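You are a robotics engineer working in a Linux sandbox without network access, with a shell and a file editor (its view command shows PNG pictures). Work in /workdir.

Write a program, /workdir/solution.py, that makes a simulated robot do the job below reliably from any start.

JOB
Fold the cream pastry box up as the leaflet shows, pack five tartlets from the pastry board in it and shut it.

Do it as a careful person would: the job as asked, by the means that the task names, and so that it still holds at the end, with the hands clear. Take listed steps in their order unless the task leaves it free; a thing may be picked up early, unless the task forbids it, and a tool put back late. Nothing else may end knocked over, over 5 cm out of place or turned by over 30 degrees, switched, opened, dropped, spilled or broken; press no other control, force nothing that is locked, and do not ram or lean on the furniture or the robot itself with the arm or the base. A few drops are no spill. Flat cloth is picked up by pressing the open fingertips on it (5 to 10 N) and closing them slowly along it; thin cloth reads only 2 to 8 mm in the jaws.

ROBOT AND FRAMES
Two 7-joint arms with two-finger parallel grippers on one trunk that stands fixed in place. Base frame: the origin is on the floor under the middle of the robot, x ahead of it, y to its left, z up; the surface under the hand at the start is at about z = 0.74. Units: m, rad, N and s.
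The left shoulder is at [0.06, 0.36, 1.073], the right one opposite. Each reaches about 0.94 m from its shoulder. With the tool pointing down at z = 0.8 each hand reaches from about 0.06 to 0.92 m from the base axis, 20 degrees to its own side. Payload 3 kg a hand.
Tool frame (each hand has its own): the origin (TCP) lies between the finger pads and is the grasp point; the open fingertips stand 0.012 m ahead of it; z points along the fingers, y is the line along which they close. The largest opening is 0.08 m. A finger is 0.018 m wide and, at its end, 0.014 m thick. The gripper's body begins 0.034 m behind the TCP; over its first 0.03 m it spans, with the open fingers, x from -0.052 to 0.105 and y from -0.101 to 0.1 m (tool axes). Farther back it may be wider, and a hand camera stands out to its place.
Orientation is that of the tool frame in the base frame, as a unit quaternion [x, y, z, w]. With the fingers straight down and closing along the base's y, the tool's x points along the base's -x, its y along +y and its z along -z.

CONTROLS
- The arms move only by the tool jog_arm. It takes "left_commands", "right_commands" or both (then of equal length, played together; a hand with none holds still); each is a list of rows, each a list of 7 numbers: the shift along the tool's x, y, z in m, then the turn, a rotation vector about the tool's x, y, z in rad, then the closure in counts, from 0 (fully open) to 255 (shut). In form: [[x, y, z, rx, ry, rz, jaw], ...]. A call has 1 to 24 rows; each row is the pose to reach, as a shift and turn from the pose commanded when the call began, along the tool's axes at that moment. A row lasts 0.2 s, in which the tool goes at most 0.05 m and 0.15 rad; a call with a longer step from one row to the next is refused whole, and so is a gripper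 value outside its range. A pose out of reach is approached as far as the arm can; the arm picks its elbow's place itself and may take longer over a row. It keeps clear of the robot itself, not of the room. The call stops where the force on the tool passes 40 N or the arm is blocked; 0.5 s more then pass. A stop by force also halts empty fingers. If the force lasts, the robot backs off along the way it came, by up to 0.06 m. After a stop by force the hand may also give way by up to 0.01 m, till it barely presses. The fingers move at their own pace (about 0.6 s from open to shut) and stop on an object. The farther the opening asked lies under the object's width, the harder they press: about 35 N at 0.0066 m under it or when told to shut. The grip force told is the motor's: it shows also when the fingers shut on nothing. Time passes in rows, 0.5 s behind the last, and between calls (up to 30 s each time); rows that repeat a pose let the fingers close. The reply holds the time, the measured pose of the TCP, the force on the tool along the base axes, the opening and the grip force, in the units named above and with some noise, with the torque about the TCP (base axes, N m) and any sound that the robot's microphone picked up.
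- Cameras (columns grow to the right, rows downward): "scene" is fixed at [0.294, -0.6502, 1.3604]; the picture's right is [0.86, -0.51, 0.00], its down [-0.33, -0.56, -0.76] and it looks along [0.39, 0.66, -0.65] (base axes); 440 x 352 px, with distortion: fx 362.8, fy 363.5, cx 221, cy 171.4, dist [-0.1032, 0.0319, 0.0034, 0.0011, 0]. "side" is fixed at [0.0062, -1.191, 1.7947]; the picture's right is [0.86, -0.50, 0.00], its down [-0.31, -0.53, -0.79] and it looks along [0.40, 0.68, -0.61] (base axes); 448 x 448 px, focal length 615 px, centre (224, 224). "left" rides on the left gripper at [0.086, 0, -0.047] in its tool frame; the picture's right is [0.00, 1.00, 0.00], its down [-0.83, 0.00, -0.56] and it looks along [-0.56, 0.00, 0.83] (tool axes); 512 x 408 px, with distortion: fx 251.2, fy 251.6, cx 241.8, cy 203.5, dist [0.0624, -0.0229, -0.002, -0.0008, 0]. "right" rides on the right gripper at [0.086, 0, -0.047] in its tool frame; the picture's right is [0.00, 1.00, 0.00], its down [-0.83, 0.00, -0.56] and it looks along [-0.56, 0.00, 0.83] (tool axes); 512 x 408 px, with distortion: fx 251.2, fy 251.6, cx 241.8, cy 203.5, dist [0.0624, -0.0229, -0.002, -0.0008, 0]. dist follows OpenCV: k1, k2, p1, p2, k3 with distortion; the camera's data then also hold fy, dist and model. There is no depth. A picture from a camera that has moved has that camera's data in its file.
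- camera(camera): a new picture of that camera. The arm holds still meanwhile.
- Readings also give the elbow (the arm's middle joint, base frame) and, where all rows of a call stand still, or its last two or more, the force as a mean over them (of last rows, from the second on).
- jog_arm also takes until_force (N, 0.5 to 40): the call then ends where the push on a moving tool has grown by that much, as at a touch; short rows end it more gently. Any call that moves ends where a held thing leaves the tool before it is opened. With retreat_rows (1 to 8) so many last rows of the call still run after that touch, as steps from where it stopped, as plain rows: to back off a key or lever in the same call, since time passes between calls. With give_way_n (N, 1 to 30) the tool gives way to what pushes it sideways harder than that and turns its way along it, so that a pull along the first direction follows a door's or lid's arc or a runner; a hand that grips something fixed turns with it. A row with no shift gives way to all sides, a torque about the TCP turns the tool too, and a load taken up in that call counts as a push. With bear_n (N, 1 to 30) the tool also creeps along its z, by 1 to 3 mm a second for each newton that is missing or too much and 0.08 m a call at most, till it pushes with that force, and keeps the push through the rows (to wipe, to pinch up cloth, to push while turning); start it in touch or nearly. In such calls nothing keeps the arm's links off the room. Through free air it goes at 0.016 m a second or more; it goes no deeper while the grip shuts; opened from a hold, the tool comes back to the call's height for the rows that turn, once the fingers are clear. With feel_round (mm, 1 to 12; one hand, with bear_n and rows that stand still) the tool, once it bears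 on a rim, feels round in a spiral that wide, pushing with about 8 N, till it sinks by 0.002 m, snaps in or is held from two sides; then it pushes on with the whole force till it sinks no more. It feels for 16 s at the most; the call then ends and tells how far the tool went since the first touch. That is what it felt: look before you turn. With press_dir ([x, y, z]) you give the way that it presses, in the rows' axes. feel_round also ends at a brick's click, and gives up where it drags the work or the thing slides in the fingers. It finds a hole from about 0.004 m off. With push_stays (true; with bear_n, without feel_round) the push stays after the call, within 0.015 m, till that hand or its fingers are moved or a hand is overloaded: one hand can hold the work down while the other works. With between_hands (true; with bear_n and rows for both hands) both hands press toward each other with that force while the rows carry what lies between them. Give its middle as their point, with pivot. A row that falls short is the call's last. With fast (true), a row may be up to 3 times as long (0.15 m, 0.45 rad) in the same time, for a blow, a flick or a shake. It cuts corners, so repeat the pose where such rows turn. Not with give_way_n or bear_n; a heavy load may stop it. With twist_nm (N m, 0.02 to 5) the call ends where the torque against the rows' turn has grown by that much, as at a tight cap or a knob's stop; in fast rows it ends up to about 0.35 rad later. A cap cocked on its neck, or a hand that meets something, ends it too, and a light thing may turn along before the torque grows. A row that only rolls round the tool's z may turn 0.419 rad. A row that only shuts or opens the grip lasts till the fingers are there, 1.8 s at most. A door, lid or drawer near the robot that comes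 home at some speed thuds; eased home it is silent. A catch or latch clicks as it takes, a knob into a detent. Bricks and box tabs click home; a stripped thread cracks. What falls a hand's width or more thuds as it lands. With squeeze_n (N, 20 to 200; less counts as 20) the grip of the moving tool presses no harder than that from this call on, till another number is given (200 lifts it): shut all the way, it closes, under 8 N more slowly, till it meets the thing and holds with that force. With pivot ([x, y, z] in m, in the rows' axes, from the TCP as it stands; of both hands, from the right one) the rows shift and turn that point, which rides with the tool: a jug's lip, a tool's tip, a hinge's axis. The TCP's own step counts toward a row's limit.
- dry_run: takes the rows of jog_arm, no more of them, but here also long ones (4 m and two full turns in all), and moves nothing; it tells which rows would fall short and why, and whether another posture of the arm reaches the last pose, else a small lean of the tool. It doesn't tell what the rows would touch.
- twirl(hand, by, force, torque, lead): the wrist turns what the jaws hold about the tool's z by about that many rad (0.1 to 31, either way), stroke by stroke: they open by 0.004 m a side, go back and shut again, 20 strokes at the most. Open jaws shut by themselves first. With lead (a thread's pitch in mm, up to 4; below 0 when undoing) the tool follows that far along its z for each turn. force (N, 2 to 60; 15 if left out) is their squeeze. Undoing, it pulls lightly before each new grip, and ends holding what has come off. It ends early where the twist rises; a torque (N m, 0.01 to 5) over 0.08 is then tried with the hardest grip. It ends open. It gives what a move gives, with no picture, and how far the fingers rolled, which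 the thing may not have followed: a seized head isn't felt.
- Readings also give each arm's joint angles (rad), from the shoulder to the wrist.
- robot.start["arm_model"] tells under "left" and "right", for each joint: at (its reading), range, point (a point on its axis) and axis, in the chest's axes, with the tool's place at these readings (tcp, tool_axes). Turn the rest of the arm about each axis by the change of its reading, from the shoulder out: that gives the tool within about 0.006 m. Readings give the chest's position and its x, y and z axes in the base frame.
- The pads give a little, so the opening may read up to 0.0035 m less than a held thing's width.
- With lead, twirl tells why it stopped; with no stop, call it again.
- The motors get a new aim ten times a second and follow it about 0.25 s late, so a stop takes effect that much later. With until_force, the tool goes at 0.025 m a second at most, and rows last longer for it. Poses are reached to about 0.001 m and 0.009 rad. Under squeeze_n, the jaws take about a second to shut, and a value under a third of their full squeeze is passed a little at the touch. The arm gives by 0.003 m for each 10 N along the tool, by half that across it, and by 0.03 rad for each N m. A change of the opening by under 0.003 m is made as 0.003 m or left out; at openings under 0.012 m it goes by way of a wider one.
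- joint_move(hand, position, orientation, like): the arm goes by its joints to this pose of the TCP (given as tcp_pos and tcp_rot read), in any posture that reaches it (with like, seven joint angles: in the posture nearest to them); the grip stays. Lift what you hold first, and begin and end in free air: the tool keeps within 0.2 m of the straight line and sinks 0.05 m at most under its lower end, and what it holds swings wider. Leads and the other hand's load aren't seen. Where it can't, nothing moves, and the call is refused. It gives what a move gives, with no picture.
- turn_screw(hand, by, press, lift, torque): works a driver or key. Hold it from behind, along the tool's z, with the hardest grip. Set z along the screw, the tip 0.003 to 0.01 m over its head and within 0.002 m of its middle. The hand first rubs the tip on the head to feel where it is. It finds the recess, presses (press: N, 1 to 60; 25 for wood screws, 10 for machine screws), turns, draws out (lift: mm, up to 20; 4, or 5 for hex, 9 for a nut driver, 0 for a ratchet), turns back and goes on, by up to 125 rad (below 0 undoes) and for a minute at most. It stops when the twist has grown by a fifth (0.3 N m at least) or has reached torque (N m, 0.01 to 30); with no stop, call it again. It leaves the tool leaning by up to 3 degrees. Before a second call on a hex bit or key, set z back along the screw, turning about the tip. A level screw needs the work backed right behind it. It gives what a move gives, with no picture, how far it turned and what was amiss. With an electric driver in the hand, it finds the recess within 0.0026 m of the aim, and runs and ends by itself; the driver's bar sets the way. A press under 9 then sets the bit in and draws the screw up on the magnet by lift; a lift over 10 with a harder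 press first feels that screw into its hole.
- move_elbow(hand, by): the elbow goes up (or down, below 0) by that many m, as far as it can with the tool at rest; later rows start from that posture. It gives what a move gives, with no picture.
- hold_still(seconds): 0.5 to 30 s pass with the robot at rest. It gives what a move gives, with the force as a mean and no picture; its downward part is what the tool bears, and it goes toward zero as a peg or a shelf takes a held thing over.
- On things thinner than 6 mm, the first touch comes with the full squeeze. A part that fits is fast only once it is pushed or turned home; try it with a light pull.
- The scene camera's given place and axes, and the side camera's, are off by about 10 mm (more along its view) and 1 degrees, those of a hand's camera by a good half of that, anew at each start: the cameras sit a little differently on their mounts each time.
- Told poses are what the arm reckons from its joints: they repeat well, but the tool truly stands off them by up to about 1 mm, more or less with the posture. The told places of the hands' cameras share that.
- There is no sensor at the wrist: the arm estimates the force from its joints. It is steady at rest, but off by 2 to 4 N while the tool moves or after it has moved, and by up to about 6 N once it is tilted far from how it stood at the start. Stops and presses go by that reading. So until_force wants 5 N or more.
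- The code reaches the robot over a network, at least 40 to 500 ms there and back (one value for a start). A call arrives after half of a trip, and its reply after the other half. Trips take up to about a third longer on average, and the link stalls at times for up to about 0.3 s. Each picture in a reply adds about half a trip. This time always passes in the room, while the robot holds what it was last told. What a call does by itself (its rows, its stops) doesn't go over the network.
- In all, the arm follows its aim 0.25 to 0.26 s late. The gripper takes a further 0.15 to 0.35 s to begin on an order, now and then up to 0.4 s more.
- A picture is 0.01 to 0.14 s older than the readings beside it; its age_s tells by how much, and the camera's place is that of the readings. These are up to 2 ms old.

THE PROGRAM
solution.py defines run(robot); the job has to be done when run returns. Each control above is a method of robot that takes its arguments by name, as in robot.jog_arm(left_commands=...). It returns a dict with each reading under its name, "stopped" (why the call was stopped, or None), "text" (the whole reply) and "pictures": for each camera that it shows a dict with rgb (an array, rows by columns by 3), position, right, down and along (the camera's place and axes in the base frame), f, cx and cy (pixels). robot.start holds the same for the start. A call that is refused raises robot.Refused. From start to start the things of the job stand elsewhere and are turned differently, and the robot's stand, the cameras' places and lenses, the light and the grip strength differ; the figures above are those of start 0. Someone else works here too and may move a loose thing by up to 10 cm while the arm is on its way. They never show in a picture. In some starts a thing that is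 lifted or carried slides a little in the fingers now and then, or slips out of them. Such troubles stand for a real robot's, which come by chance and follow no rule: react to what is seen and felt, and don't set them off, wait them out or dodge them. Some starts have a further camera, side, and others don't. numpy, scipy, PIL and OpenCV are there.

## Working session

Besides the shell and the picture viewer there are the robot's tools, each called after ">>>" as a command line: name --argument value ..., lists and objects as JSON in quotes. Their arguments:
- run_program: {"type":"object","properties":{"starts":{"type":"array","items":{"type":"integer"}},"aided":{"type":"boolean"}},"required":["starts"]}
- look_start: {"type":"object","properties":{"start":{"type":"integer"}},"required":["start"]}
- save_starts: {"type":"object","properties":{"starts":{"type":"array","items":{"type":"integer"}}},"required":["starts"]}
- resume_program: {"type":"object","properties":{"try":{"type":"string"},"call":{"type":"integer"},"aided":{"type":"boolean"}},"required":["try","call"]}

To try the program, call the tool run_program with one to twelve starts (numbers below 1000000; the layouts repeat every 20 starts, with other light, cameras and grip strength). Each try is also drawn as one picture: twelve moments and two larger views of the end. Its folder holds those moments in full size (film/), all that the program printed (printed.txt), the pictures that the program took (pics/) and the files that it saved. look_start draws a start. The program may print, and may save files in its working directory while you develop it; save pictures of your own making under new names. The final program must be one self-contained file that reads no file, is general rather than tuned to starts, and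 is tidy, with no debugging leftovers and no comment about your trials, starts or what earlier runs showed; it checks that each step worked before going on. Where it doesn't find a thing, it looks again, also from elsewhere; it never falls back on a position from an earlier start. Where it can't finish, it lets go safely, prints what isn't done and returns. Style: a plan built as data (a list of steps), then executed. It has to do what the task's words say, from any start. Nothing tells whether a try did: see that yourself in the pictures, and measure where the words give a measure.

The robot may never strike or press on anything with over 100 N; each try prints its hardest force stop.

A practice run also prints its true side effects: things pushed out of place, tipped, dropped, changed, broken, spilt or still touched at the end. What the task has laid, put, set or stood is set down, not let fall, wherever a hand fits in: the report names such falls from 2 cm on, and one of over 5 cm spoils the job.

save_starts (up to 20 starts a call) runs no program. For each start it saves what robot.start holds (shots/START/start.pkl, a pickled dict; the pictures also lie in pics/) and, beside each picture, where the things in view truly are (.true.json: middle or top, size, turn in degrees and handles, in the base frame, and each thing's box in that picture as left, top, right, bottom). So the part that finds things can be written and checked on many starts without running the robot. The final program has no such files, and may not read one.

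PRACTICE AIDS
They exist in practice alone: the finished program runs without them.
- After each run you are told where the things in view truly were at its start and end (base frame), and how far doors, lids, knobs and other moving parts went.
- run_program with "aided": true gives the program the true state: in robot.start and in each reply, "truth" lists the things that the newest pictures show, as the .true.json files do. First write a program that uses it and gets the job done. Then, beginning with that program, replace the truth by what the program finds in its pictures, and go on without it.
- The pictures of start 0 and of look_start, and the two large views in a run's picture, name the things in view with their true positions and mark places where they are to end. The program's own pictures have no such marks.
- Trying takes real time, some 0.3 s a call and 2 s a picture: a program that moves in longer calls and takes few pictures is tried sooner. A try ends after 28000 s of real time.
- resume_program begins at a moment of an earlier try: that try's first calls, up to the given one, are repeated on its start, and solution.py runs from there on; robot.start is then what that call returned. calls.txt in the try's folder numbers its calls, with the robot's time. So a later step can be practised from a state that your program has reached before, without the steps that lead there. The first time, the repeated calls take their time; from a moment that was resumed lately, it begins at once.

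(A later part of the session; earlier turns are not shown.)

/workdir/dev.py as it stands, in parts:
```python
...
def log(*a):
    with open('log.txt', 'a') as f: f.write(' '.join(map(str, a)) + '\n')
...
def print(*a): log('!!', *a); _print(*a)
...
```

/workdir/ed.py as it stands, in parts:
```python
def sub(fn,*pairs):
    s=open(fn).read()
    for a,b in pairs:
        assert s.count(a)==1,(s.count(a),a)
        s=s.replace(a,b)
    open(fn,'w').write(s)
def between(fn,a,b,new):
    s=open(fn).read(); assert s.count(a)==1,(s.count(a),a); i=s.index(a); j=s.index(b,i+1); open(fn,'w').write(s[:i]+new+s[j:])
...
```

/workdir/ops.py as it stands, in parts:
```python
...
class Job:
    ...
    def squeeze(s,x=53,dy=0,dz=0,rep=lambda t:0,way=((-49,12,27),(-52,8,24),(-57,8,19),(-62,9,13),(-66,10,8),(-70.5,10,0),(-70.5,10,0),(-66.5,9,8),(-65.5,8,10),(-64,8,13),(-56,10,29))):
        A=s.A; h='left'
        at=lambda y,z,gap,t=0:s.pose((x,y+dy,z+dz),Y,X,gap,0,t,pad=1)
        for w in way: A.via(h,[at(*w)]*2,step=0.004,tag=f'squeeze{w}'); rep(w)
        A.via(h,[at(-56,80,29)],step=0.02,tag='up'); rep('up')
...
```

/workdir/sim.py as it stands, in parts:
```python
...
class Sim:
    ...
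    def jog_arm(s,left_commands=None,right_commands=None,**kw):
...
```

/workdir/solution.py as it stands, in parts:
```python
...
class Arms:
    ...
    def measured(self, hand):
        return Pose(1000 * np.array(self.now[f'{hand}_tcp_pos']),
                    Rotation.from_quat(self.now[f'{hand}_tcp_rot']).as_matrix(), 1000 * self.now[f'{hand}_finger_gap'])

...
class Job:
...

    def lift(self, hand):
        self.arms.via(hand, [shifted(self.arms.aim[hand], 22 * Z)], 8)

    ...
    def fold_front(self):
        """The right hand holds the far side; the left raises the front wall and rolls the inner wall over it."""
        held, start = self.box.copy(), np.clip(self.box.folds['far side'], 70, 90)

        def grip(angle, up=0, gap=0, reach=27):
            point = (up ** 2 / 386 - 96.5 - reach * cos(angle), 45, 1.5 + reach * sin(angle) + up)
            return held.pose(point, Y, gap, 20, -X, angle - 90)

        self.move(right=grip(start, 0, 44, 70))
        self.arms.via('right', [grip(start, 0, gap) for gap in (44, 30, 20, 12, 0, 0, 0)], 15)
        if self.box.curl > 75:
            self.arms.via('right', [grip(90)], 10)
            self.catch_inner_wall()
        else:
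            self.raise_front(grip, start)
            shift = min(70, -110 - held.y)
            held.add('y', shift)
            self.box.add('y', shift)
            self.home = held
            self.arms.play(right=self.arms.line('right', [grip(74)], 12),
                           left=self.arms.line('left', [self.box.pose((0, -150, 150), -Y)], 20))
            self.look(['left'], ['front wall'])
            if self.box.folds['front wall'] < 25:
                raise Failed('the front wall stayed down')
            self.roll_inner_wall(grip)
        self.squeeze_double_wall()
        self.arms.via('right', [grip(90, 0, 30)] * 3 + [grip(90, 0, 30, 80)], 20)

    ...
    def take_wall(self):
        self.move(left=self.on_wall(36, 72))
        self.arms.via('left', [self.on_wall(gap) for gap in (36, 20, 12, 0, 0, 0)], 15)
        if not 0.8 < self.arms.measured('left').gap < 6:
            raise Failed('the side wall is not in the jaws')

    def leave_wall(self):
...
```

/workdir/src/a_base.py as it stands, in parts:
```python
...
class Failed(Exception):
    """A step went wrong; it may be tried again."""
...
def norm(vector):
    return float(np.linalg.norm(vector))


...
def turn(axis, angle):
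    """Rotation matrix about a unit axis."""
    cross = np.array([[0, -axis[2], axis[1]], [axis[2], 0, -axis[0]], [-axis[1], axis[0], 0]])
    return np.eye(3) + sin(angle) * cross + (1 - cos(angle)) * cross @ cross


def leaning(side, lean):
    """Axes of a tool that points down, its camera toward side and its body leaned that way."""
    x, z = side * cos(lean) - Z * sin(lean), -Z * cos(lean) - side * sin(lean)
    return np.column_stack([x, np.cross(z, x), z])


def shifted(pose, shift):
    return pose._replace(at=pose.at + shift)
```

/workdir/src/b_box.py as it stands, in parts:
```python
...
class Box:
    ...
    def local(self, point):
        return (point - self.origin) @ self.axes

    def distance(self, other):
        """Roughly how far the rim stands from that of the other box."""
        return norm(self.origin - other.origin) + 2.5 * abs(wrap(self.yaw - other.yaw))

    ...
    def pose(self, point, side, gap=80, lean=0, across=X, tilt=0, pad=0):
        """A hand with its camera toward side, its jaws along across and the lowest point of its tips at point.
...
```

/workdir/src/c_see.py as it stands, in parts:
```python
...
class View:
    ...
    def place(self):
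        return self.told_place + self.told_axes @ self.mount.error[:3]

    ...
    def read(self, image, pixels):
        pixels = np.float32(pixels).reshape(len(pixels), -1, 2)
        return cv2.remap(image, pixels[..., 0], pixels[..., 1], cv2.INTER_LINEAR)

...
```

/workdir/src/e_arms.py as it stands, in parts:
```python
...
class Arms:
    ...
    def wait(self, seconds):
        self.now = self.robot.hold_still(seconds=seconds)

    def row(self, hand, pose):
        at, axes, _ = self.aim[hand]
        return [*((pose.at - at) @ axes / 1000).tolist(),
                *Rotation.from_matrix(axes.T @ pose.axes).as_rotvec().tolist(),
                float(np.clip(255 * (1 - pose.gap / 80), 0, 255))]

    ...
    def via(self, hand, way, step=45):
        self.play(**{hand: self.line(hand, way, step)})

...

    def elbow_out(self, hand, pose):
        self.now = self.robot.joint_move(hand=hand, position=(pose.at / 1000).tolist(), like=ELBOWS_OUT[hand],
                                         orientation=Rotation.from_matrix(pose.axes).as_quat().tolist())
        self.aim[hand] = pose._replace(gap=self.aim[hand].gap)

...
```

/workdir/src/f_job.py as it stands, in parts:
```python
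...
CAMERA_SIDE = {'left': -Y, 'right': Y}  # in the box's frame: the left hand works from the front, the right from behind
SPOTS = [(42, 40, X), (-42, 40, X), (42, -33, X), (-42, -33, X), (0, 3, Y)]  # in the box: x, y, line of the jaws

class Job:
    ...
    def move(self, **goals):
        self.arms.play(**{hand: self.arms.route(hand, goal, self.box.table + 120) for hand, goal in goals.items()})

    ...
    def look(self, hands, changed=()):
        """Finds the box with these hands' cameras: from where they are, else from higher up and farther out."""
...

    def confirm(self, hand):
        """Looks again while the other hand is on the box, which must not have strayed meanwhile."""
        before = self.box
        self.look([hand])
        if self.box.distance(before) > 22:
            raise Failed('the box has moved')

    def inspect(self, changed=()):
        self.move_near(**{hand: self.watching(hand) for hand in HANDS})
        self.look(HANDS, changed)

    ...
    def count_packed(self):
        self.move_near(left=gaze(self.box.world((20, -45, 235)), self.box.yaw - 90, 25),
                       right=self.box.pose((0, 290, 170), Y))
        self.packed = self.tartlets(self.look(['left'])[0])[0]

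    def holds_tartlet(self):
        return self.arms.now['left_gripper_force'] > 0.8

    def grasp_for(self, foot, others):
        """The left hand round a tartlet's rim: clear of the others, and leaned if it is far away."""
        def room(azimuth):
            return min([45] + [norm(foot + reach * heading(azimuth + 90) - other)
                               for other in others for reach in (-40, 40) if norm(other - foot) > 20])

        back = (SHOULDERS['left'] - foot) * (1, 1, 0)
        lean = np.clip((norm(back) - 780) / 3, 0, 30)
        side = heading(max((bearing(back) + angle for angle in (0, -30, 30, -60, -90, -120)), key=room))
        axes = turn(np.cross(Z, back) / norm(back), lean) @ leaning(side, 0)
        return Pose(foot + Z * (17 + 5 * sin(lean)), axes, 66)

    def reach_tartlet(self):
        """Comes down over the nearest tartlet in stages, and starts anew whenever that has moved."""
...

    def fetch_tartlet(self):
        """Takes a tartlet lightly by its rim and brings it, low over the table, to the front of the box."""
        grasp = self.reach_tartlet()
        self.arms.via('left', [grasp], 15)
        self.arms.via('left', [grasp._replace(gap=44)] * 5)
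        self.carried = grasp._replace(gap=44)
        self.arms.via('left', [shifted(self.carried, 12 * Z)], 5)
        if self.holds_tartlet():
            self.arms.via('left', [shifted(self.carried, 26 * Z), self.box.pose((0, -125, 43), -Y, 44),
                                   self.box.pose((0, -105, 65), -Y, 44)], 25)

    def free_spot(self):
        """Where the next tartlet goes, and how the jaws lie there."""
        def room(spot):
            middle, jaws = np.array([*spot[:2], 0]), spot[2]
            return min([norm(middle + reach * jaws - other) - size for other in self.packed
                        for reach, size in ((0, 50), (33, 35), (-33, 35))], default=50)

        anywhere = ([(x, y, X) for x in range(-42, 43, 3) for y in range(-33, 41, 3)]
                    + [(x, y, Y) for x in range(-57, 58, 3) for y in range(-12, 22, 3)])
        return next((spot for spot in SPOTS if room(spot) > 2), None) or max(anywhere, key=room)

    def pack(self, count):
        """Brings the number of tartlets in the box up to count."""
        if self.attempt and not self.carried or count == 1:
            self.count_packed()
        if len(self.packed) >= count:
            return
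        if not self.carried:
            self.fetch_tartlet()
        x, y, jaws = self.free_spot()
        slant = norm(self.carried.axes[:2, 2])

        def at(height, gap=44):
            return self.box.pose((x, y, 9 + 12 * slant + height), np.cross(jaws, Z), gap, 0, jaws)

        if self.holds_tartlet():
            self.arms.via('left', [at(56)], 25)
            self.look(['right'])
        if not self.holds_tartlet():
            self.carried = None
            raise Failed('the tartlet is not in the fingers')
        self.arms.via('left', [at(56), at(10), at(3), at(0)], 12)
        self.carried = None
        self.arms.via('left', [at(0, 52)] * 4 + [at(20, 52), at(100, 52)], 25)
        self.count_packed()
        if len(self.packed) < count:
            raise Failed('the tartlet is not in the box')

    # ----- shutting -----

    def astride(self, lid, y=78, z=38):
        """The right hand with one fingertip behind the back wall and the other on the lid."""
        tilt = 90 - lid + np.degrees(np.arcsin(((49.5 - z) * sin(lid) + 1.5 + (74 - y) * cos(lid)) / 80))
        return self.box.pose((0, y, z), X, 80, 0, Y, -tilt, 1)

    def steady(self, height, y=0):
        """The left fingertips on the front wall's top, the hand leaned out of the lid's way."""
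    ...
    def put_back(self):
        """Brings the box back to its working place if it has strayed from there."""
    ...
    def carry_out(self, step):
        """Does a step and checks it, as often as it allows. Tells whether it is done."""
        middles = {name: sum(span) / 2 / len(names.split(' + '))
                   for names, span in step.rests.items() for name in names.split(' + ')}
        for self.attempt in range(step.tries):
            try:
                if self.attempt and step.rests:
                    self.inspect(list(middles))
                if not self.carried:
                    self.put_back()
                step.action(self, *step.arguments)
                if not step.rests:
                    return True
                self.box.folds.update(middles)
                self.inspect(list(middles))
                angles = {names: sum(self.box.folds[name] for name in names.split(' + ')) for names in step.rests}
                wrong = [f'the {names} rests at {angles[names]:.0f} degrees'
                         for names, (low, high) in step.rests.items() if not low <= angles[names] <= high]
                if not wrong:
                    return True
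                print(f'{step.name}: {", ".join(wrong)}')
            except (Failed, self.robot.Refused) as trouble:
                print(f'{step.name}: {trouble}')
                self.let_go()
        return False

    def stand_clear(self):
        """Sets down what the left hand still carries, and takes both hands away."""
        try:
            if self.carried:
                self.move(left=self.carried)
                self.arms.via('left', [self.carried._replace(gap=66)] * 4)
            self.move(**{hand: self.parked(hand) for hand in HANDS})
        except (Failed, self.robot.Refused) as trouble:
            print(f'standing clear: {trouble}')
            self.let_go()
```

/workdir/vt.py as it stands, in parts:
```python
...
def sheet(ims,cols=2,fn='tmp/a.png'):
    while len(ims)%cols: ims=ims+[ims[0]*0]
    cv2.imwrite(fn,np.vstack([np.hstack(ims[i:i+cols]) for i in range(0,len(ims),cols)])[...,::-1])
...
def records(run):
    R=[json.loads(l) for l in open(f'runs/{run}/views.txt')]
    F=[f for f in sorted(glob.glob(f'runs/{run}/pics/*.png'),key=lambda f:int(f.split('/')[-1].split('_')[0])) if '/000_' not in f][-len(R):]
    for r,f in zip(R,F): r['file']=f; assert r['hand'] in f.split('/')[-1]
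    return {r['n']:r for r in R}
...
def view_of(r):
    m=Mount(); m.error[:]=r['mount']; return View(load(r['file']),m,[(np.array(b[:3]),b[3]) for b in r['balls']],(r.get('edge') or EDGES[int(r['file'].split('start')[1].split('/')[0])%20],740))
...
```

View /workdir/tmp/a.png

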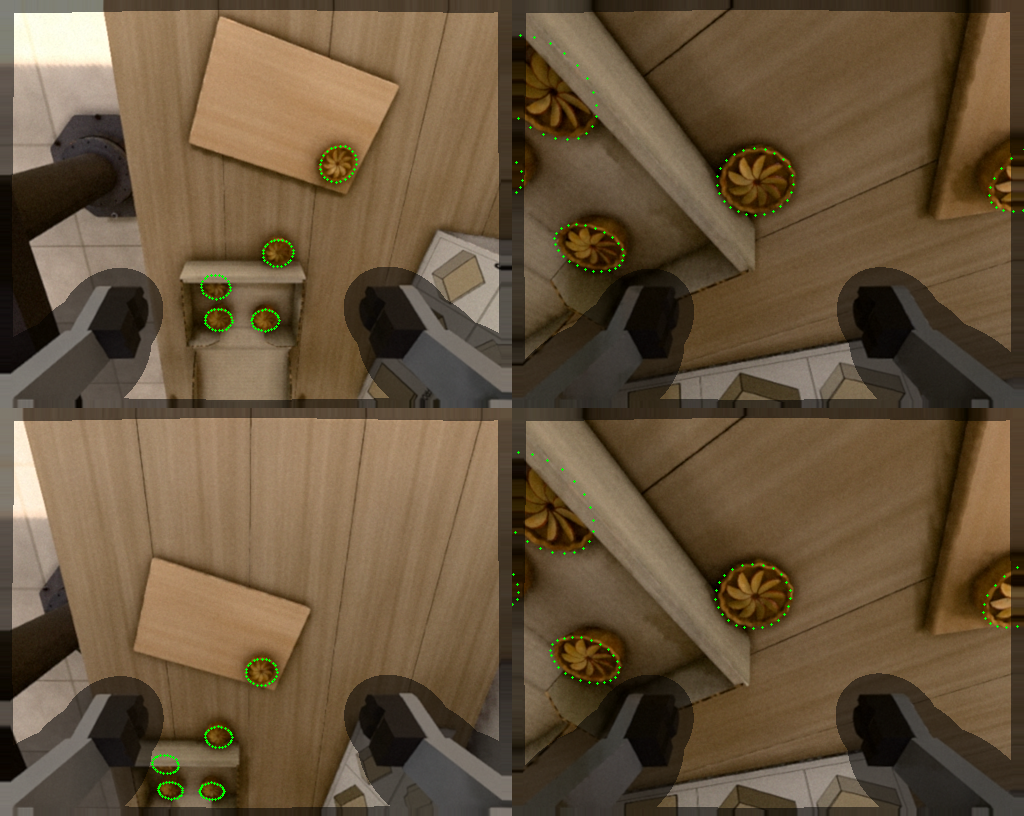

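```bash
cd /workdir && cat ed.py && python3 - <<'EOF'
from ed import *
sub(J, ("SPOTS = [(42, 40, X), (-42, 40, X), (42, -33, X), (-42, -33, X), (0, 3, Y)]", "SPOTS = [(42, 40, X), (-42, 40, X), (42, -31, X), (-42, -31, X), (0, 4, Y)]"),
("""    def confirm(self, hand):
        \"\"\"Looks again while the other hand is on the box, which must not have strayed meanwhile.\"\"\"
        before = self.box
        self.look([hand])
        if self.box.distance(before) > 22:
""", """    def confirm(self, hand, limit=22):
        \"\"\"Looks again while the other hand is at the box, which must not have strayed meanwhile.\"\"\"
        before = self.box
        self.look([hand])
        if self.box.distance(before) > limit:
"""),
("""    def holds_tartlet(self):
        return self.arms.now['left_gripper_force'] > 0.8
""", """    def holds_tartlet(self):
        \"\"\"So light a grip reads nothing now and then, so it is read several times.\"\"\"
        for _ in range(4):
            if self.arms.now['left_gripper_force'] > 0.35:
                return True
            self.arms.wait(0.5)
        return False

    def check_grip(self):
        if not self.holds_tartlet():
            raise Failed('the tartlet is not in the fingers')
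"""),
("""        \"\"\"The left hand round a tartlet's rim: clear of the others, and leaned if it is far away.\"\"\"
""", """        \"\"\"The left hand round a tartlet's rim: clear of the others, leaned if it is far away or beside the box.\"\"\"
"""),
("""        axes = turn(np.cross(Z, back) / norm(back), lean) @ leaning(side, 0)
""", """        offset = self.box.local(foot)[:2]
        beyond = np.abs(offset) - (96.5, 74)
        if beyond.max() < (110 if foot[2] < self.box.table + 6 else 50):
            back = side = self.box.axes[:, beyond.argmax()] * np.sign(offset[beyond.argmax()])
            lean = 15
        axes = turn(np.cross(Z, back) / norm(back), lean) @ leaning(side, 0)
"""),
("range(-33, 41, 3)", "range(-32, 41, 3)"),
("""                if self.attempt and step.rests:
                    self.inspect(list(middles))
                if not self.carried:
                    self.put_back()
""", """                self.return_tartlet()
                if self.attempt and (step.rests or self.box.is_tray):
                    self.inspect(list(middles))
                self.put_back()
"""),
("""            if self.carried:
                self.move(left=self.carried)
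                self.arms.via('left', [self.carried._replace(gap=66)] * 4)
            self.move(**{hand: self.parked""", """            self.return_tartlet()
            self.move(**{hand: self.parked"""))
between(J, "    def fetch_tartlet(self):", "    def free_spot(self):", '''    def fetch_tartlet(self):
        """Takes a tartlet lightly by its rim and brings it, low over the table, to the front of the box."""
        grasp, gap = self.reach_tartlet(), 45 - self.attempt / 2
        self.arms.via('left', [grasp], 15)
        self.arms.soften_grip('left')
        self.carried = grasp._replace(gap=gap)
        self.arms.via('left', [self.carried] * 5)
        self.arms.via('left', [shifted(self.carried, 15 * Z)], 5)
        self.check_grip()
        self.arms.via('left', [shifted(self.carried, 26 * Z), self.box.pose((0, -125, 43), -Y, gap),
                               self.box.pose((0, -105, 65), -Y, gap)], 25)

    def return_tartlet(self):
        """Takes a carried tartlet back. If none is felt, the fingers stay above its rim: it may be standing there."""
        if self.carried:
            self.move(left=shifted(self.carried, 15 * Z))
            place, self.carried = self.carried if self.holds_tartlet() else self.arms.aim['left'], None
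            self.arms.via('left', [place] + [place._replace(gap=60)] * 4, 5)

''')
between(J, "    def pack(self, count):", "    # ----- shutting -----", '''    def pack(self, count):
        """Brings the number of tartlets in the box up to count."""
        if self.attempt or count == 1:
            self.count_packed()
        if len(self.packed) >= count:
            return
        self.fetch_tartlet()
        box, (x, y, jaws), slant = self.box, self.free_spot(), norm(self.carried.axes[:2, 2])

        def at(height, gap=self.carried.gap):
            return box.pose((x, y, 9 + 12 * slant + height), np.cross(jaws, Z), gap, 0, jaws)

        self.check_grip()
        self.arms.via('left', [at(56)] * 4, 25)
        self.confirm('right', 16)
        self.check_grip()
        self.arms.via('left', [at(10), at(3), at(0)], 12)
        self.box, self.carried = box, None
        self.arms.via('left', [at(0, 53)] * 4 + [at(20, 53), at(100, 53)], 25)
        self.count_packed()
        if len(self.packed) < count:
            raise Failed('the tartlet is not in the box')

''')
sub('src/e_arms.py', ("""    def elbow_out(self, hand, pose):""", """    def soften_grip(self, hand):
        \"\"\"From now on these jaws close more slowly and with the least squeeze.\"\"\"
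        self.now = self.robot.jog_arm(squeeze_n=20, **{f'{hand}_commands': [self.row(hand, self.aim[hand])]})

    def elbow_out(self, hand, pose):"""))
EOF
sed -n 60,84p src/b_box.py; cat src/a_base.py
```

```text
def sub(fn,*pairs):
    s=open(fn).read()
    for a,b in pairs:
        assert s.count(a)==1,(s.count(a),a)
        s=s.replace(a,b)
    open(fn,'w').write(s)
def between(fn,a,b,new):
    s=open(fn).read(); assert s.count(a)==1,(s.count(a),a); i=s.index(a); j=s.index(b,i+1); open(fn,'w').write(s[:i]+new+s[j:])
J='src/f_job.py'
        return np.array([self.x, self.y, self.table])

    @property
    def axes(self):
        return turn(Z, self.yaw)

    @property
    def curl(self):
        """How far the inner wall is rolled over the front wall."""
        return self.folds['wall top'] + self.folds['inner wall']

    @property
    def is_tray(self):
        return self.folds['front wall'] > 78 and self.curl > 150

    def world(self, point):
        return self.origin + self.axes @ point

    def local(self, point):
        return (point - self.origin) @ self.axes

    def distance(self, other):
        """Roughly how far the rim stands from that of the other box."""
        return norm(self.origin - other.origin) + 2.5 * abs(wrap(self.yaw - other.yaw))

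"""Folds a pastry box from its flat blank, packs five tartlets in it and shuts it.

Lengths are in mm and angles in degrees. PLAN, at the end, lists the steps; after each one the
hand cameras measure where the box stands and at what angles its creases rest.
"""
from collections import namedtuple
from contextlib import suppress

import cv2
import numpy as np
from scipy.spatial.transform import Rotation

X, Y, Z = np.eye(3)
HANDS = ('left', 'right')
TIP = 12.0  # the fingertips stand this far ahead of the TCP
PAD = 8.5  # half a finger's width

Pose = namedtuple('Pose', 'at axes gap')


class Failed(Exception):
    """A step went wrong; it may be tried again."""


class OutOfReach(Failed):
    """An arm fell short of a pose."""


def sin(angle):
    return np.sin(np.radians(angle))


def cos(angle):
    return np.cos(np.radians(angle))


def wrap(angle):
    return (angle + 180) % 360 - 180


def norm(vector):
    return float(np.linalg.norm(vector))


def heading(angle):
    return np.array([cos(angle), sin(angle), 0])


def bearing(vector):
    return np.degrees(np.arctan2(vector[1], vector[0]))


def turn(axis, angle):
    """Rotation matrix about a unit axis."""
    cross = np.array([[0, -axis[2], axis[1]], [axis[2], 0, -axis[0]], [-axis[1], axis[0], 0]])
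    return np.eye(3) + sin(angle) * cross + (1 - cos(angle)) * cross @ cross


def leaning(side, lean):
    """Axes of a tool that points down, its camera toward side and its body leaned that way."""
    x, z = side * cos(lean) - Z * sin(lean), -Z * cos(lean) - side * sin(lean)
    return np.column_stack([x, np.cross(z, x), z])


def shifted(pose, shift):
    return pose._replace(at=pose.at + shift)
```

```bash
cd /workdir && python3 - <<'EOF'
from ed import *
between(J, "    def return_tartlet(self):", "    def free_spot(self):", '''    def return_tartlet(self):
        """Takes a carried tartlet back. If none is felt, the fingers stay above its rim: it may be standing there."""
        if self.carried:
            above = shifted(self.carried, 17 * Z)
            self.move(left=above)
            place = self.carried if self.holds_tartlet() else above
            self.arms.via('left', [place] + [place._replace(gap=60)] * 4, 5)
            self.carried = None

''')
EOF
cat mk2.py; sed -n 1,60p mt.py; ls tmp/*.pkl 2>/dev/null | head -30
```

```text
"""mk2.py final | mk2.py dev CHEAT LAST [try step]: assemble solution.py"""
import sys,glob,json,os
src=''.join(open(f).read() for f in sorted(glob.glob('src/*.py')))
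if sys.argv[1]=='dev':
    st=None
    if len(sys.argv)>4:
        st=[j for j in map(json.loads,open(f'runs/{sys.argv[4]}/state.txt')) if j['index']==int(sys.argv[5])][0]; print('resume at call',st['n'])
    src+=f'\nCHEAT,LAST,STATE={sys.argv[2]},{sys.argv[3]},{st!r}\n'+open('dev.py').read()
    if os.environ.get('X'): src+=open(os.environ['X']).read()
open('solution.py','w').write(src)
"""mt.py first last [snap|X=..,Y=..,E=..]: run steps of the plan on my own model (looks replaced by truth)"""
import sys,glob,os
src=''.join(open(f).read() for f in sorted(glob.glob('src/*.py')))
CHEAT,LAST,STATE=0,99,None
exec(src+open('dev.py').read())
def log(*a): _print(' '.join(map(str,a))[:260])
from sim import Sim
import kin
first,last=int(sys.argv[1]),int(sys.argv[2]); arg=sys.argv[3] if len(sys.argv)>3 else ''
o={k:float(v) for k,v in(a.split('=') for a in (sys.argv[4] if 'pkl' in arg and len(sys.argv)>4 else arg).split(',') if '=' in a)}
E=o.get('E',415)
robot=Sim((o.get('X',530)/1000,o.get('Y',-203)/1000),o.get('A',180),edge=E/1000,snap=arg if 'pkl' in arg else None,keep=o.get('K',0.65))
P=Proxy(robot); job=P.job=Job(P); job.edge=E; job.box=P.true.copy(); by=o.get('B',0); job.board=np.array([[500,by,752],[800,by,752],[800,by+160,752],[500,by+160,752.]])
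ERR=np.array([o.get('dx',0),o.get('dy',0),o.get('da',0)])
def look(self,hands,changed=()):
    T=P.true; d=T.axes@[*ERR[:2],0]; self.box=Box(T.x+d[0],T.y+d[1],T.yaw+ERR[2],740.+o.get('dz',0),T.folds); return [None]
Job.look=look; Job.picture=lambda s,h:None; Job.measure_room=lambda s:None; adjust_mounts=lambda v,b:True; report=lambda *a:None; job.arms.clicks=2
if 'pkl' in arg: job.arms.aim={h:Pose(robot.cmd[h][0]*1000,robot.cmd[h][1],max(0,2000*robot.jaw[h])) for h in HANDS}
else:
    for h in HANDS: job.arms.elbow_out(h,job.parked(h))
look(job,0)
if os.environ.get('X'): exec(open(os.environ['X']).read())
for i in range(first,last+1):
    if PLAN[i].action in(Job.pack,Job.feel_table): continue
    step=PLAN[i]._replace(tries=int(o.get('T',1))); PLAN[i]=step
    ok=job.carry_out(step); robot.save(f'tmp/{os.environ.get("N","m")}{i+1}.pkl')
robot.sheet('tmp/a.png',eye=(0.35,-0.35,0.25))
tmp/a10.pkl
tmp/a11.pkl
tmp/a12.pkl
tmp/a13.pkl
tmp/a14.pkl
tmp/a15.pkl
tmp/a16.pkl
tmp/a17.pkl
tmp/a18.pkl
tmp/a19.pkl
tmp/a20.pkl
tmp/a3.pkl
tmp/a4.pkl
tmp/a5.pkl
tmp/a6.pkl
tmp/a7.pkl
tmp/a8.pkl
tmp/a9.pkl
tmp/b10.pkl
tmp/b11.pkl
tmp/b12.pkl
tmp/b13.pkl
tmp/b14.pkl
tmp/b15.pkl
tmp/b16.pkl
tmp/b17.pkl
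tmp/b18.pkl
tmp/b19.pkl
tmp/b20.pkl
tmp/b3.pkl
```

```bash
cd /workdir && grep -H '^!!' runs/0[3-6]*/log.txt | sed 's/runs\///; s/\/log.txt:!!//' | cut -c1-130 | grep -vE 'raise the|rests at|061_start60|061_start73' | head -50; for r in runs/061_start*; do grep -m1 'fold_front:9' $r/log.txt | cut -c1-80; done
```

```text
056_start26 pack tartlet 4: the tartlet slipped from the fingers
056_start26 pack tartlet 4: the tartlet is not in the box
056_start26 pack tartlet 5: the tartlet is not in the box
056_start26 pack tartlet 5: no tartlet is to be seen
056_start26 pack tartlet 5: no tartlet is to be seen
056_start26 shut the lid: stopped in row 11 (right hand): the force on the tool passed its limit at 49 N (the readings are from af
056_start26 shut the lid: stopped in row 11 (right hand): the force on the tool passed its limit at 47 N (the readings are from af
056_start26 shut the lid: stopped in row 11 (right hand): the force on the tool passed its limit at 48 N (the readings are from af
056_start26 Not done: shut the lid
057_start41 pack tartlet 5: the tartlet is not in the fingers
057_start48 lay the blank square: a pose is out of reach
057_start48 lay the blank square: a pose is out of reach
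057_start48 lay the blank square: a pose is out of reach
057_start48 lay the blank square: a pose is out of reach
057_start48 Not done: lay the blank square
057_start52 pack tartlet 1: a pose is out of reach
057_start52 pack tartlet 1: a pose is out of reach
057_start52 pack tartlet 1: a pose is out of reach
057_start52 pack tartlet 1: a pose is out of reach
057_start52 pack tartlet 1: a pose is out of reach
057_start52 pack tartlet 1: a pose is out of reach
057_start52 Not done: pack tartlet 1
058_start42 pack tartlet 2: no tartlet is to be seen
058_start42 pack tartlet 2: no tartlet is to be seen
058_start42 pack tartlet 2: no tartlet is to be seen
058_start42 pack tartlet 2: no tartlet is to be seen
058_start42 pack tartlet 2: no tartlet is to be seen
058_start42 pack tartlet 2: no tartlet is to be seen
058_start42 Not done: pack tartlet 2
058_start55 pack tartlet 2: no tartlet is to be seen
058_start56 lay the blank square: a pose is out of reach
058_start56 lay the blank square: a pose is out of reach
058_start56 pack tartlet 1: no tartlet is to be seen
058_start56 pack tartlet 1: no tartlet is to be seen
058_start56 pack tartlet 1: no tartlet is to be seen
058_start56 pack tartlet 1: no tartlet is to be seen
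058_start56 pack tartlet 1: no tartlet is to be seen
058_start56 pack tartlet 1: no tartlet is to be seen
058_start56 Not done: pack tartlet 1
058_start59 pack tartlet 3: the tartlet is not in the fingers
058_start68 lay the blank square: stopped in row 9 (right hand): the force on the tool passed its limit at 40 N (the readings are 
058_start72 pack tartlet 4: no tartlet is to be seen
058_start72 pack tartlet 4: no tartlet is to be seen
058_start72 pack tartlet 5: no tartlet is to be seen
058_start72 pack tartlet 5: no tartlet is to be seen
058_start72 pack tartlet 5: no tartlet is to be seen
058_start72 pack tartlet 5: no tartlet is to be seen
058_start72 pack tartlet 5: no tartlet is to be seen
058_start72 pack tartlet 5: no tartlet is to be seen
058_start72 Not done: pack tartlet 5
#177 370s fold_front:9 r g2.8/25.2 |(535 -178 182)
#220 450s fold_front:9 r g2.9/37.9 |(533 -199 183) stops so far: 1, the hardest 
#177 401s fold_front:9 r g2.9/21.7 |(578 -179 183)
#204 394s fold_front:9 r g2.8/40.8 |(531 -209 184) stops so far: 2, the hardest 
#172 395s fold_front:9 r g2.7/27.4 |(591 -175 181)
#178 400s fold_front:9 r g2.7/35.4 |
#182 435s fold_front:9 r g2.9/41.2 |(534 -177 183)
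#165 322s fold_front:9 r g2.7/36.2 |(526 -176 182)
```

```bash
cd /workdir && python3 - <<'EOF'
import glob,re,json,numpy as np
for d in sorted(glob.glob('runs/0[4-6]*_start*')):
    try: L=open(d+'/log.txt').read().split('\n')
    except: continue
    last=None; step=''; out=[]
    for l in L:
        if l.startswith('=='): step=l.split()[1]
        m=re.match(r'#(\d+) (\d+)s (\S*).*\|\((-?\d+) (-?\d+) (\d+)',l)
        if m:
            p=np.array(list(map(int,m.groups()[3:])))
            if last is not None and np.hypot(*(p-last)[:2])>25 and not re.match('drag|swing|carry_tray|raise_front',m[3]): out.append(f'box s{step} #{m[1]} {m[2]}s {m[3]} {(p-last).tolist()}')
            last=p
    n=len([l for l in L if l.startswith('-- ')])
    if n>8 or out: print(d[5:],n,*out,sep=' | ')
EOF
grep -E '^#|!!' runs/058_start59/log.txt | grep -B6 -A3 'not in the fingers' | cut -c1-150; grep -E '^#|!!' runs/057_start41/log.txt | grep -B5 -A3 'not in the fingers' | cut -c1-150
```

```text
056_start26 | 27 | box s13 #200 410s fold_front:14 [1, 64, 0]
057_start41 | 27 | box s13 #184 352s fold_front:15 [0, 70, 0]
057_start44 | 27 | box s13 #202 382s fold_front:15 [0, 71, 0]
057_start52 | 22 | box s13 #201 463s fold_front:15 [1, 70, 0]
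058_start42 | 23 | box s13 #194 408s fold_front:15 [-1, 68, 0]
058_start46 | 27 | box s13 #213 408s fold_front:15 [0, 69, 0]
058_start49 | 14 | box s13 #178 369s fold_front:15 [1, 61, 0]
058_start55 | 27 | box s13 #192 397s fold_front:15 [0, 70, 0]
058_start56 | 22 | box s13 #205 387s fold_front:15 [1, 70, 0]
058_start59 | 27 | box s13 #182 373s fold_front:15 [0, 66, 0]
058_start68 | 27 | box s13 #197 385s fold_front:15 [-1, 65, 0]
058_start72 | 26 | box s13 #228 423s fold_front:15 [0, 69, 0]
059_start42 | 27 | box s13 #172 372s fold_front:19 [0, 69, 0]
059_start49 | 27 | box s13 #177 370s fold_front:19 [0, 63, 0]
059_start56 | 27 | box s13 #184 357s fold_front:19 [0, 69, 1]
059_start72 | 26 | box s13 #176 347s fold_front:19 [1, 70, 0]
060_start72 | 13
061_start60 | 25 | box s13 #184 389s fold_front:19 [1, 68, 0] | box s24 #376 763s pack:15 [5, -57, -9] | box s24 #378 767s pack:20 [-11, -58, -13]
061_start63 | 27 | box s11 #146 298s fold_ear:26 [-72, -20, 33] | box s13 #227 468s fold_front:19 [0, 70, 0]
061_start65 | 27 | box s13 #184 421s fold_front:19 [0, 67, 0]
061_start67 | 27 | box s13 #211 412s fold_front:19 [0, 69, 1]
061_start70 | 27 | box s13 #179 414s fold_front:19 [0, 65, 0]
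061_start71 | 27 | box s13 #185 419s fold_front:19 [0, 68, 0]
061_start73 | 27 | box s13 #189 455s fold_front:19 [0, 67, 0]
061_start74 | 27 | box s13 #172 339s fold_front:19 [0, 68, 0]
#319 652s reach_tartlet:17 l |
#321 653s fetch_tartlet:3 l |
#322 656s fetch_tartlet:4 l g44.7/2.1 |
#323 657s fetch_tartlet:6 l g44.7/2.8 |
#324 658s fetch_tartlet:8 l e[-71.4 -60.5 -21.5] | stopped in row 4 (left hand): the held thing left the tool; the commanded pose is now the measured 
#325 660s fetch_tartlet:8 l |
!! pack tartlet 3: the tartlet is not in the fingers
#326 662s let_go:2 still |
#327 663s let_go:11 l r |
#328 665s let_go:11 l r |
#354 657s fetch_tartlet:3 l |
#355 659s fetch_tartlet:4 l g44.4/2.3 |
#356 660s fetch_tartlet:6 l g44.4/2.3 |
#357 662s fetch_tartlet:8 l e[-82.5 -99.3 -21.2] | stopped in row 5 (left hand): the held thing left the tool; the commanded pose is now the measured 
#358 664s fetch_tartlet:8 l |(581 -82 181)
!! pack tartlet 5: the tartlet is not in the fingers
#359 665s let_go:2 still |
#360 667s let_go:11 l r |
#361 668s let_go:11 l r |
```

```bash
cd /workdir && python3 - <<'EOF'
exec(open('vt.py').read())
R=records('061_start60'); ims=[]
for n in (360,377):
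    v=view_of(R[n]); im=np.clip(v.rgb*1.3,0,255).astype(np.uint8); ims.append(cv2.resize(im[130:408,80:440],None,fx=2,fy=2,interpolation=cv2.INTER_CUBIC))
    print(n,[np.rint(t).tolist() for t in R[n]['tarts']])
sheet(ims)
EOF
```

```text
360 [[539.0, -123.0, 752.0], [624.0, -125.0, 752.0], [538.0, -51.0, 809.0], [702.0, 253.0, 761.0], [717.0, 164.0, 761.0]]
377 [[537.0, -171.0, 752.0], [621.0, -183.0, 752.0], [545.0, -98.0, 752.0], [623.0, -47.0, 799.0], [717.0, 164.0, 761.0]]
```

View /workdir/tmp/a.png

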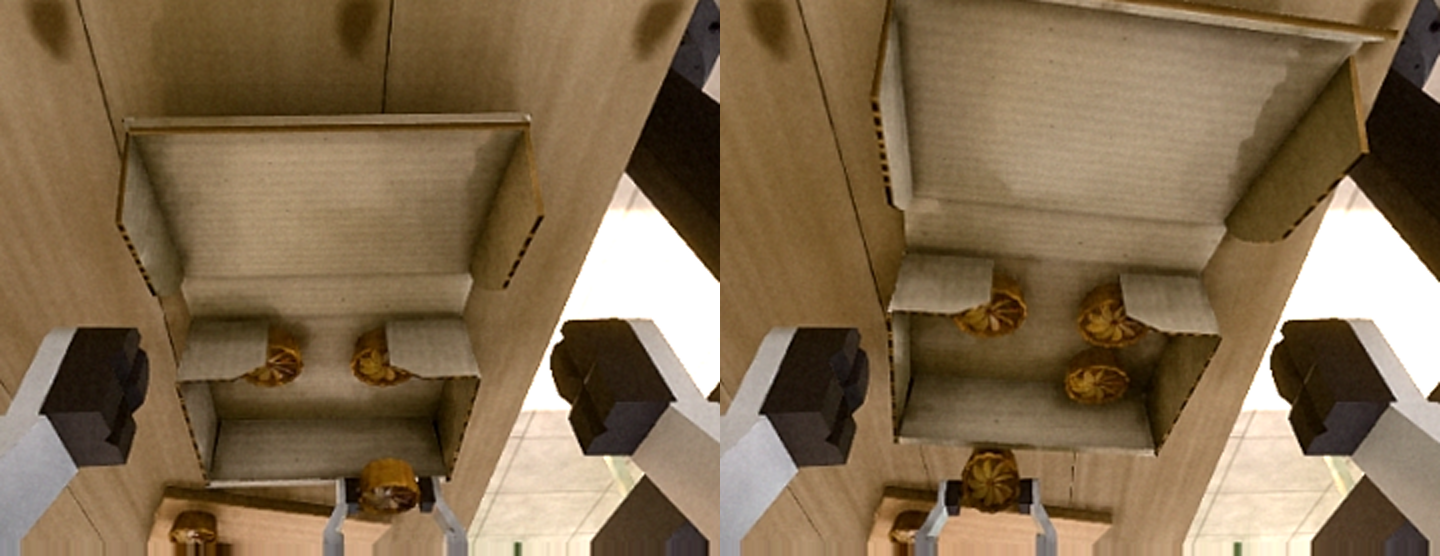

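```bash
cd /workdir
python3 - <<'EOF'
import glob,re,json,numpy as np
for d in sorted(glob.glob('runs/0[3-6]*_start*')):
    try: V=[json.loads(l) for l in open(d+'/views.txt')]; L={int(l.split()[0][1:]):l for l in open(d+'/log.txt') if l.startswith('#')}
    except: continue
    if not V or not V[0].get('tarts'): continue
    first=[np.array(t) for t in V[0]['tarts']]; known=list(first); out=[]
    for v in V:
        for t in map(np.array,v['tarts']):
            if t[1]>30 and t[2]<765 and min(np.linalg.norm((t-k)[:2]) for k in known)>12:
                known.append(t); n=max([k for k in L if k<=v['n']],default=0); out.append(f"#{v['n']} {L[n].split()[2] if n else ''} {np.rint(t).astype(int).tolist()}")
    if out: print(d[5:],*out,sep=' | ')
EOF
```

```text
056_start26 | #355 count_packed:1 [792, 211, 761]
057_start41 | #364 count_packed:1 [690, 154, 761]
058_start55 | #316 reach_tartlet:17 [739, 287, 761]
058_start59 | #353 reach_tartlet:17 [714, 222, 761]
059_start42 | #294 reach_tartlet:17 [650, 199, 761]
061_start60 | #313 count_packed:1 [614, 233, 761] | #313 count_packed:1 [653, 156, 761] | #330 count_packed:1 [608, 196, 761]
061_start73 | #349 count_packed:1 [657, 95, 749]
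```

```bash
cd /workdir && python3 - <<'EOF'
from ed import *
sub(J, ("self.box.pose((0, -105, 65), -Y, gap)], 25)", "self.box.pose((0, -112, 74), -Y, gap)], 25)"),
("self.arms.via('left', [at(56)] * 4, 25)", "self.arms.via('left', [at(65)], 25)"),
("""        if not 0.8 < self.arms.measured('left').gap < 6:
            raise Failed('the side wall is not in the jaws')
""", """        self.check_wall('left')
"""),
("""    def lift(self, hand):""", """    def check_wall(self, hand):
        if not 0.8 < self.arms.measured(hand).gap < 7:
            raise Failed('the side wall is not in the jaws')

    def lift(self, hand):"""),
("""for gap in (44, 30, 20, 12, 0, 0, 0)], 15)
""", """for gap in (44, 30, 20, 12, 0, 0, 0)], 15)
        self.check_wall('right')
"""))
EOF
python3 mk2.py dev 0 26 && python3 -c "import ast;ast.parse(open('solution.py').read())"
```

```text
(no output)
```

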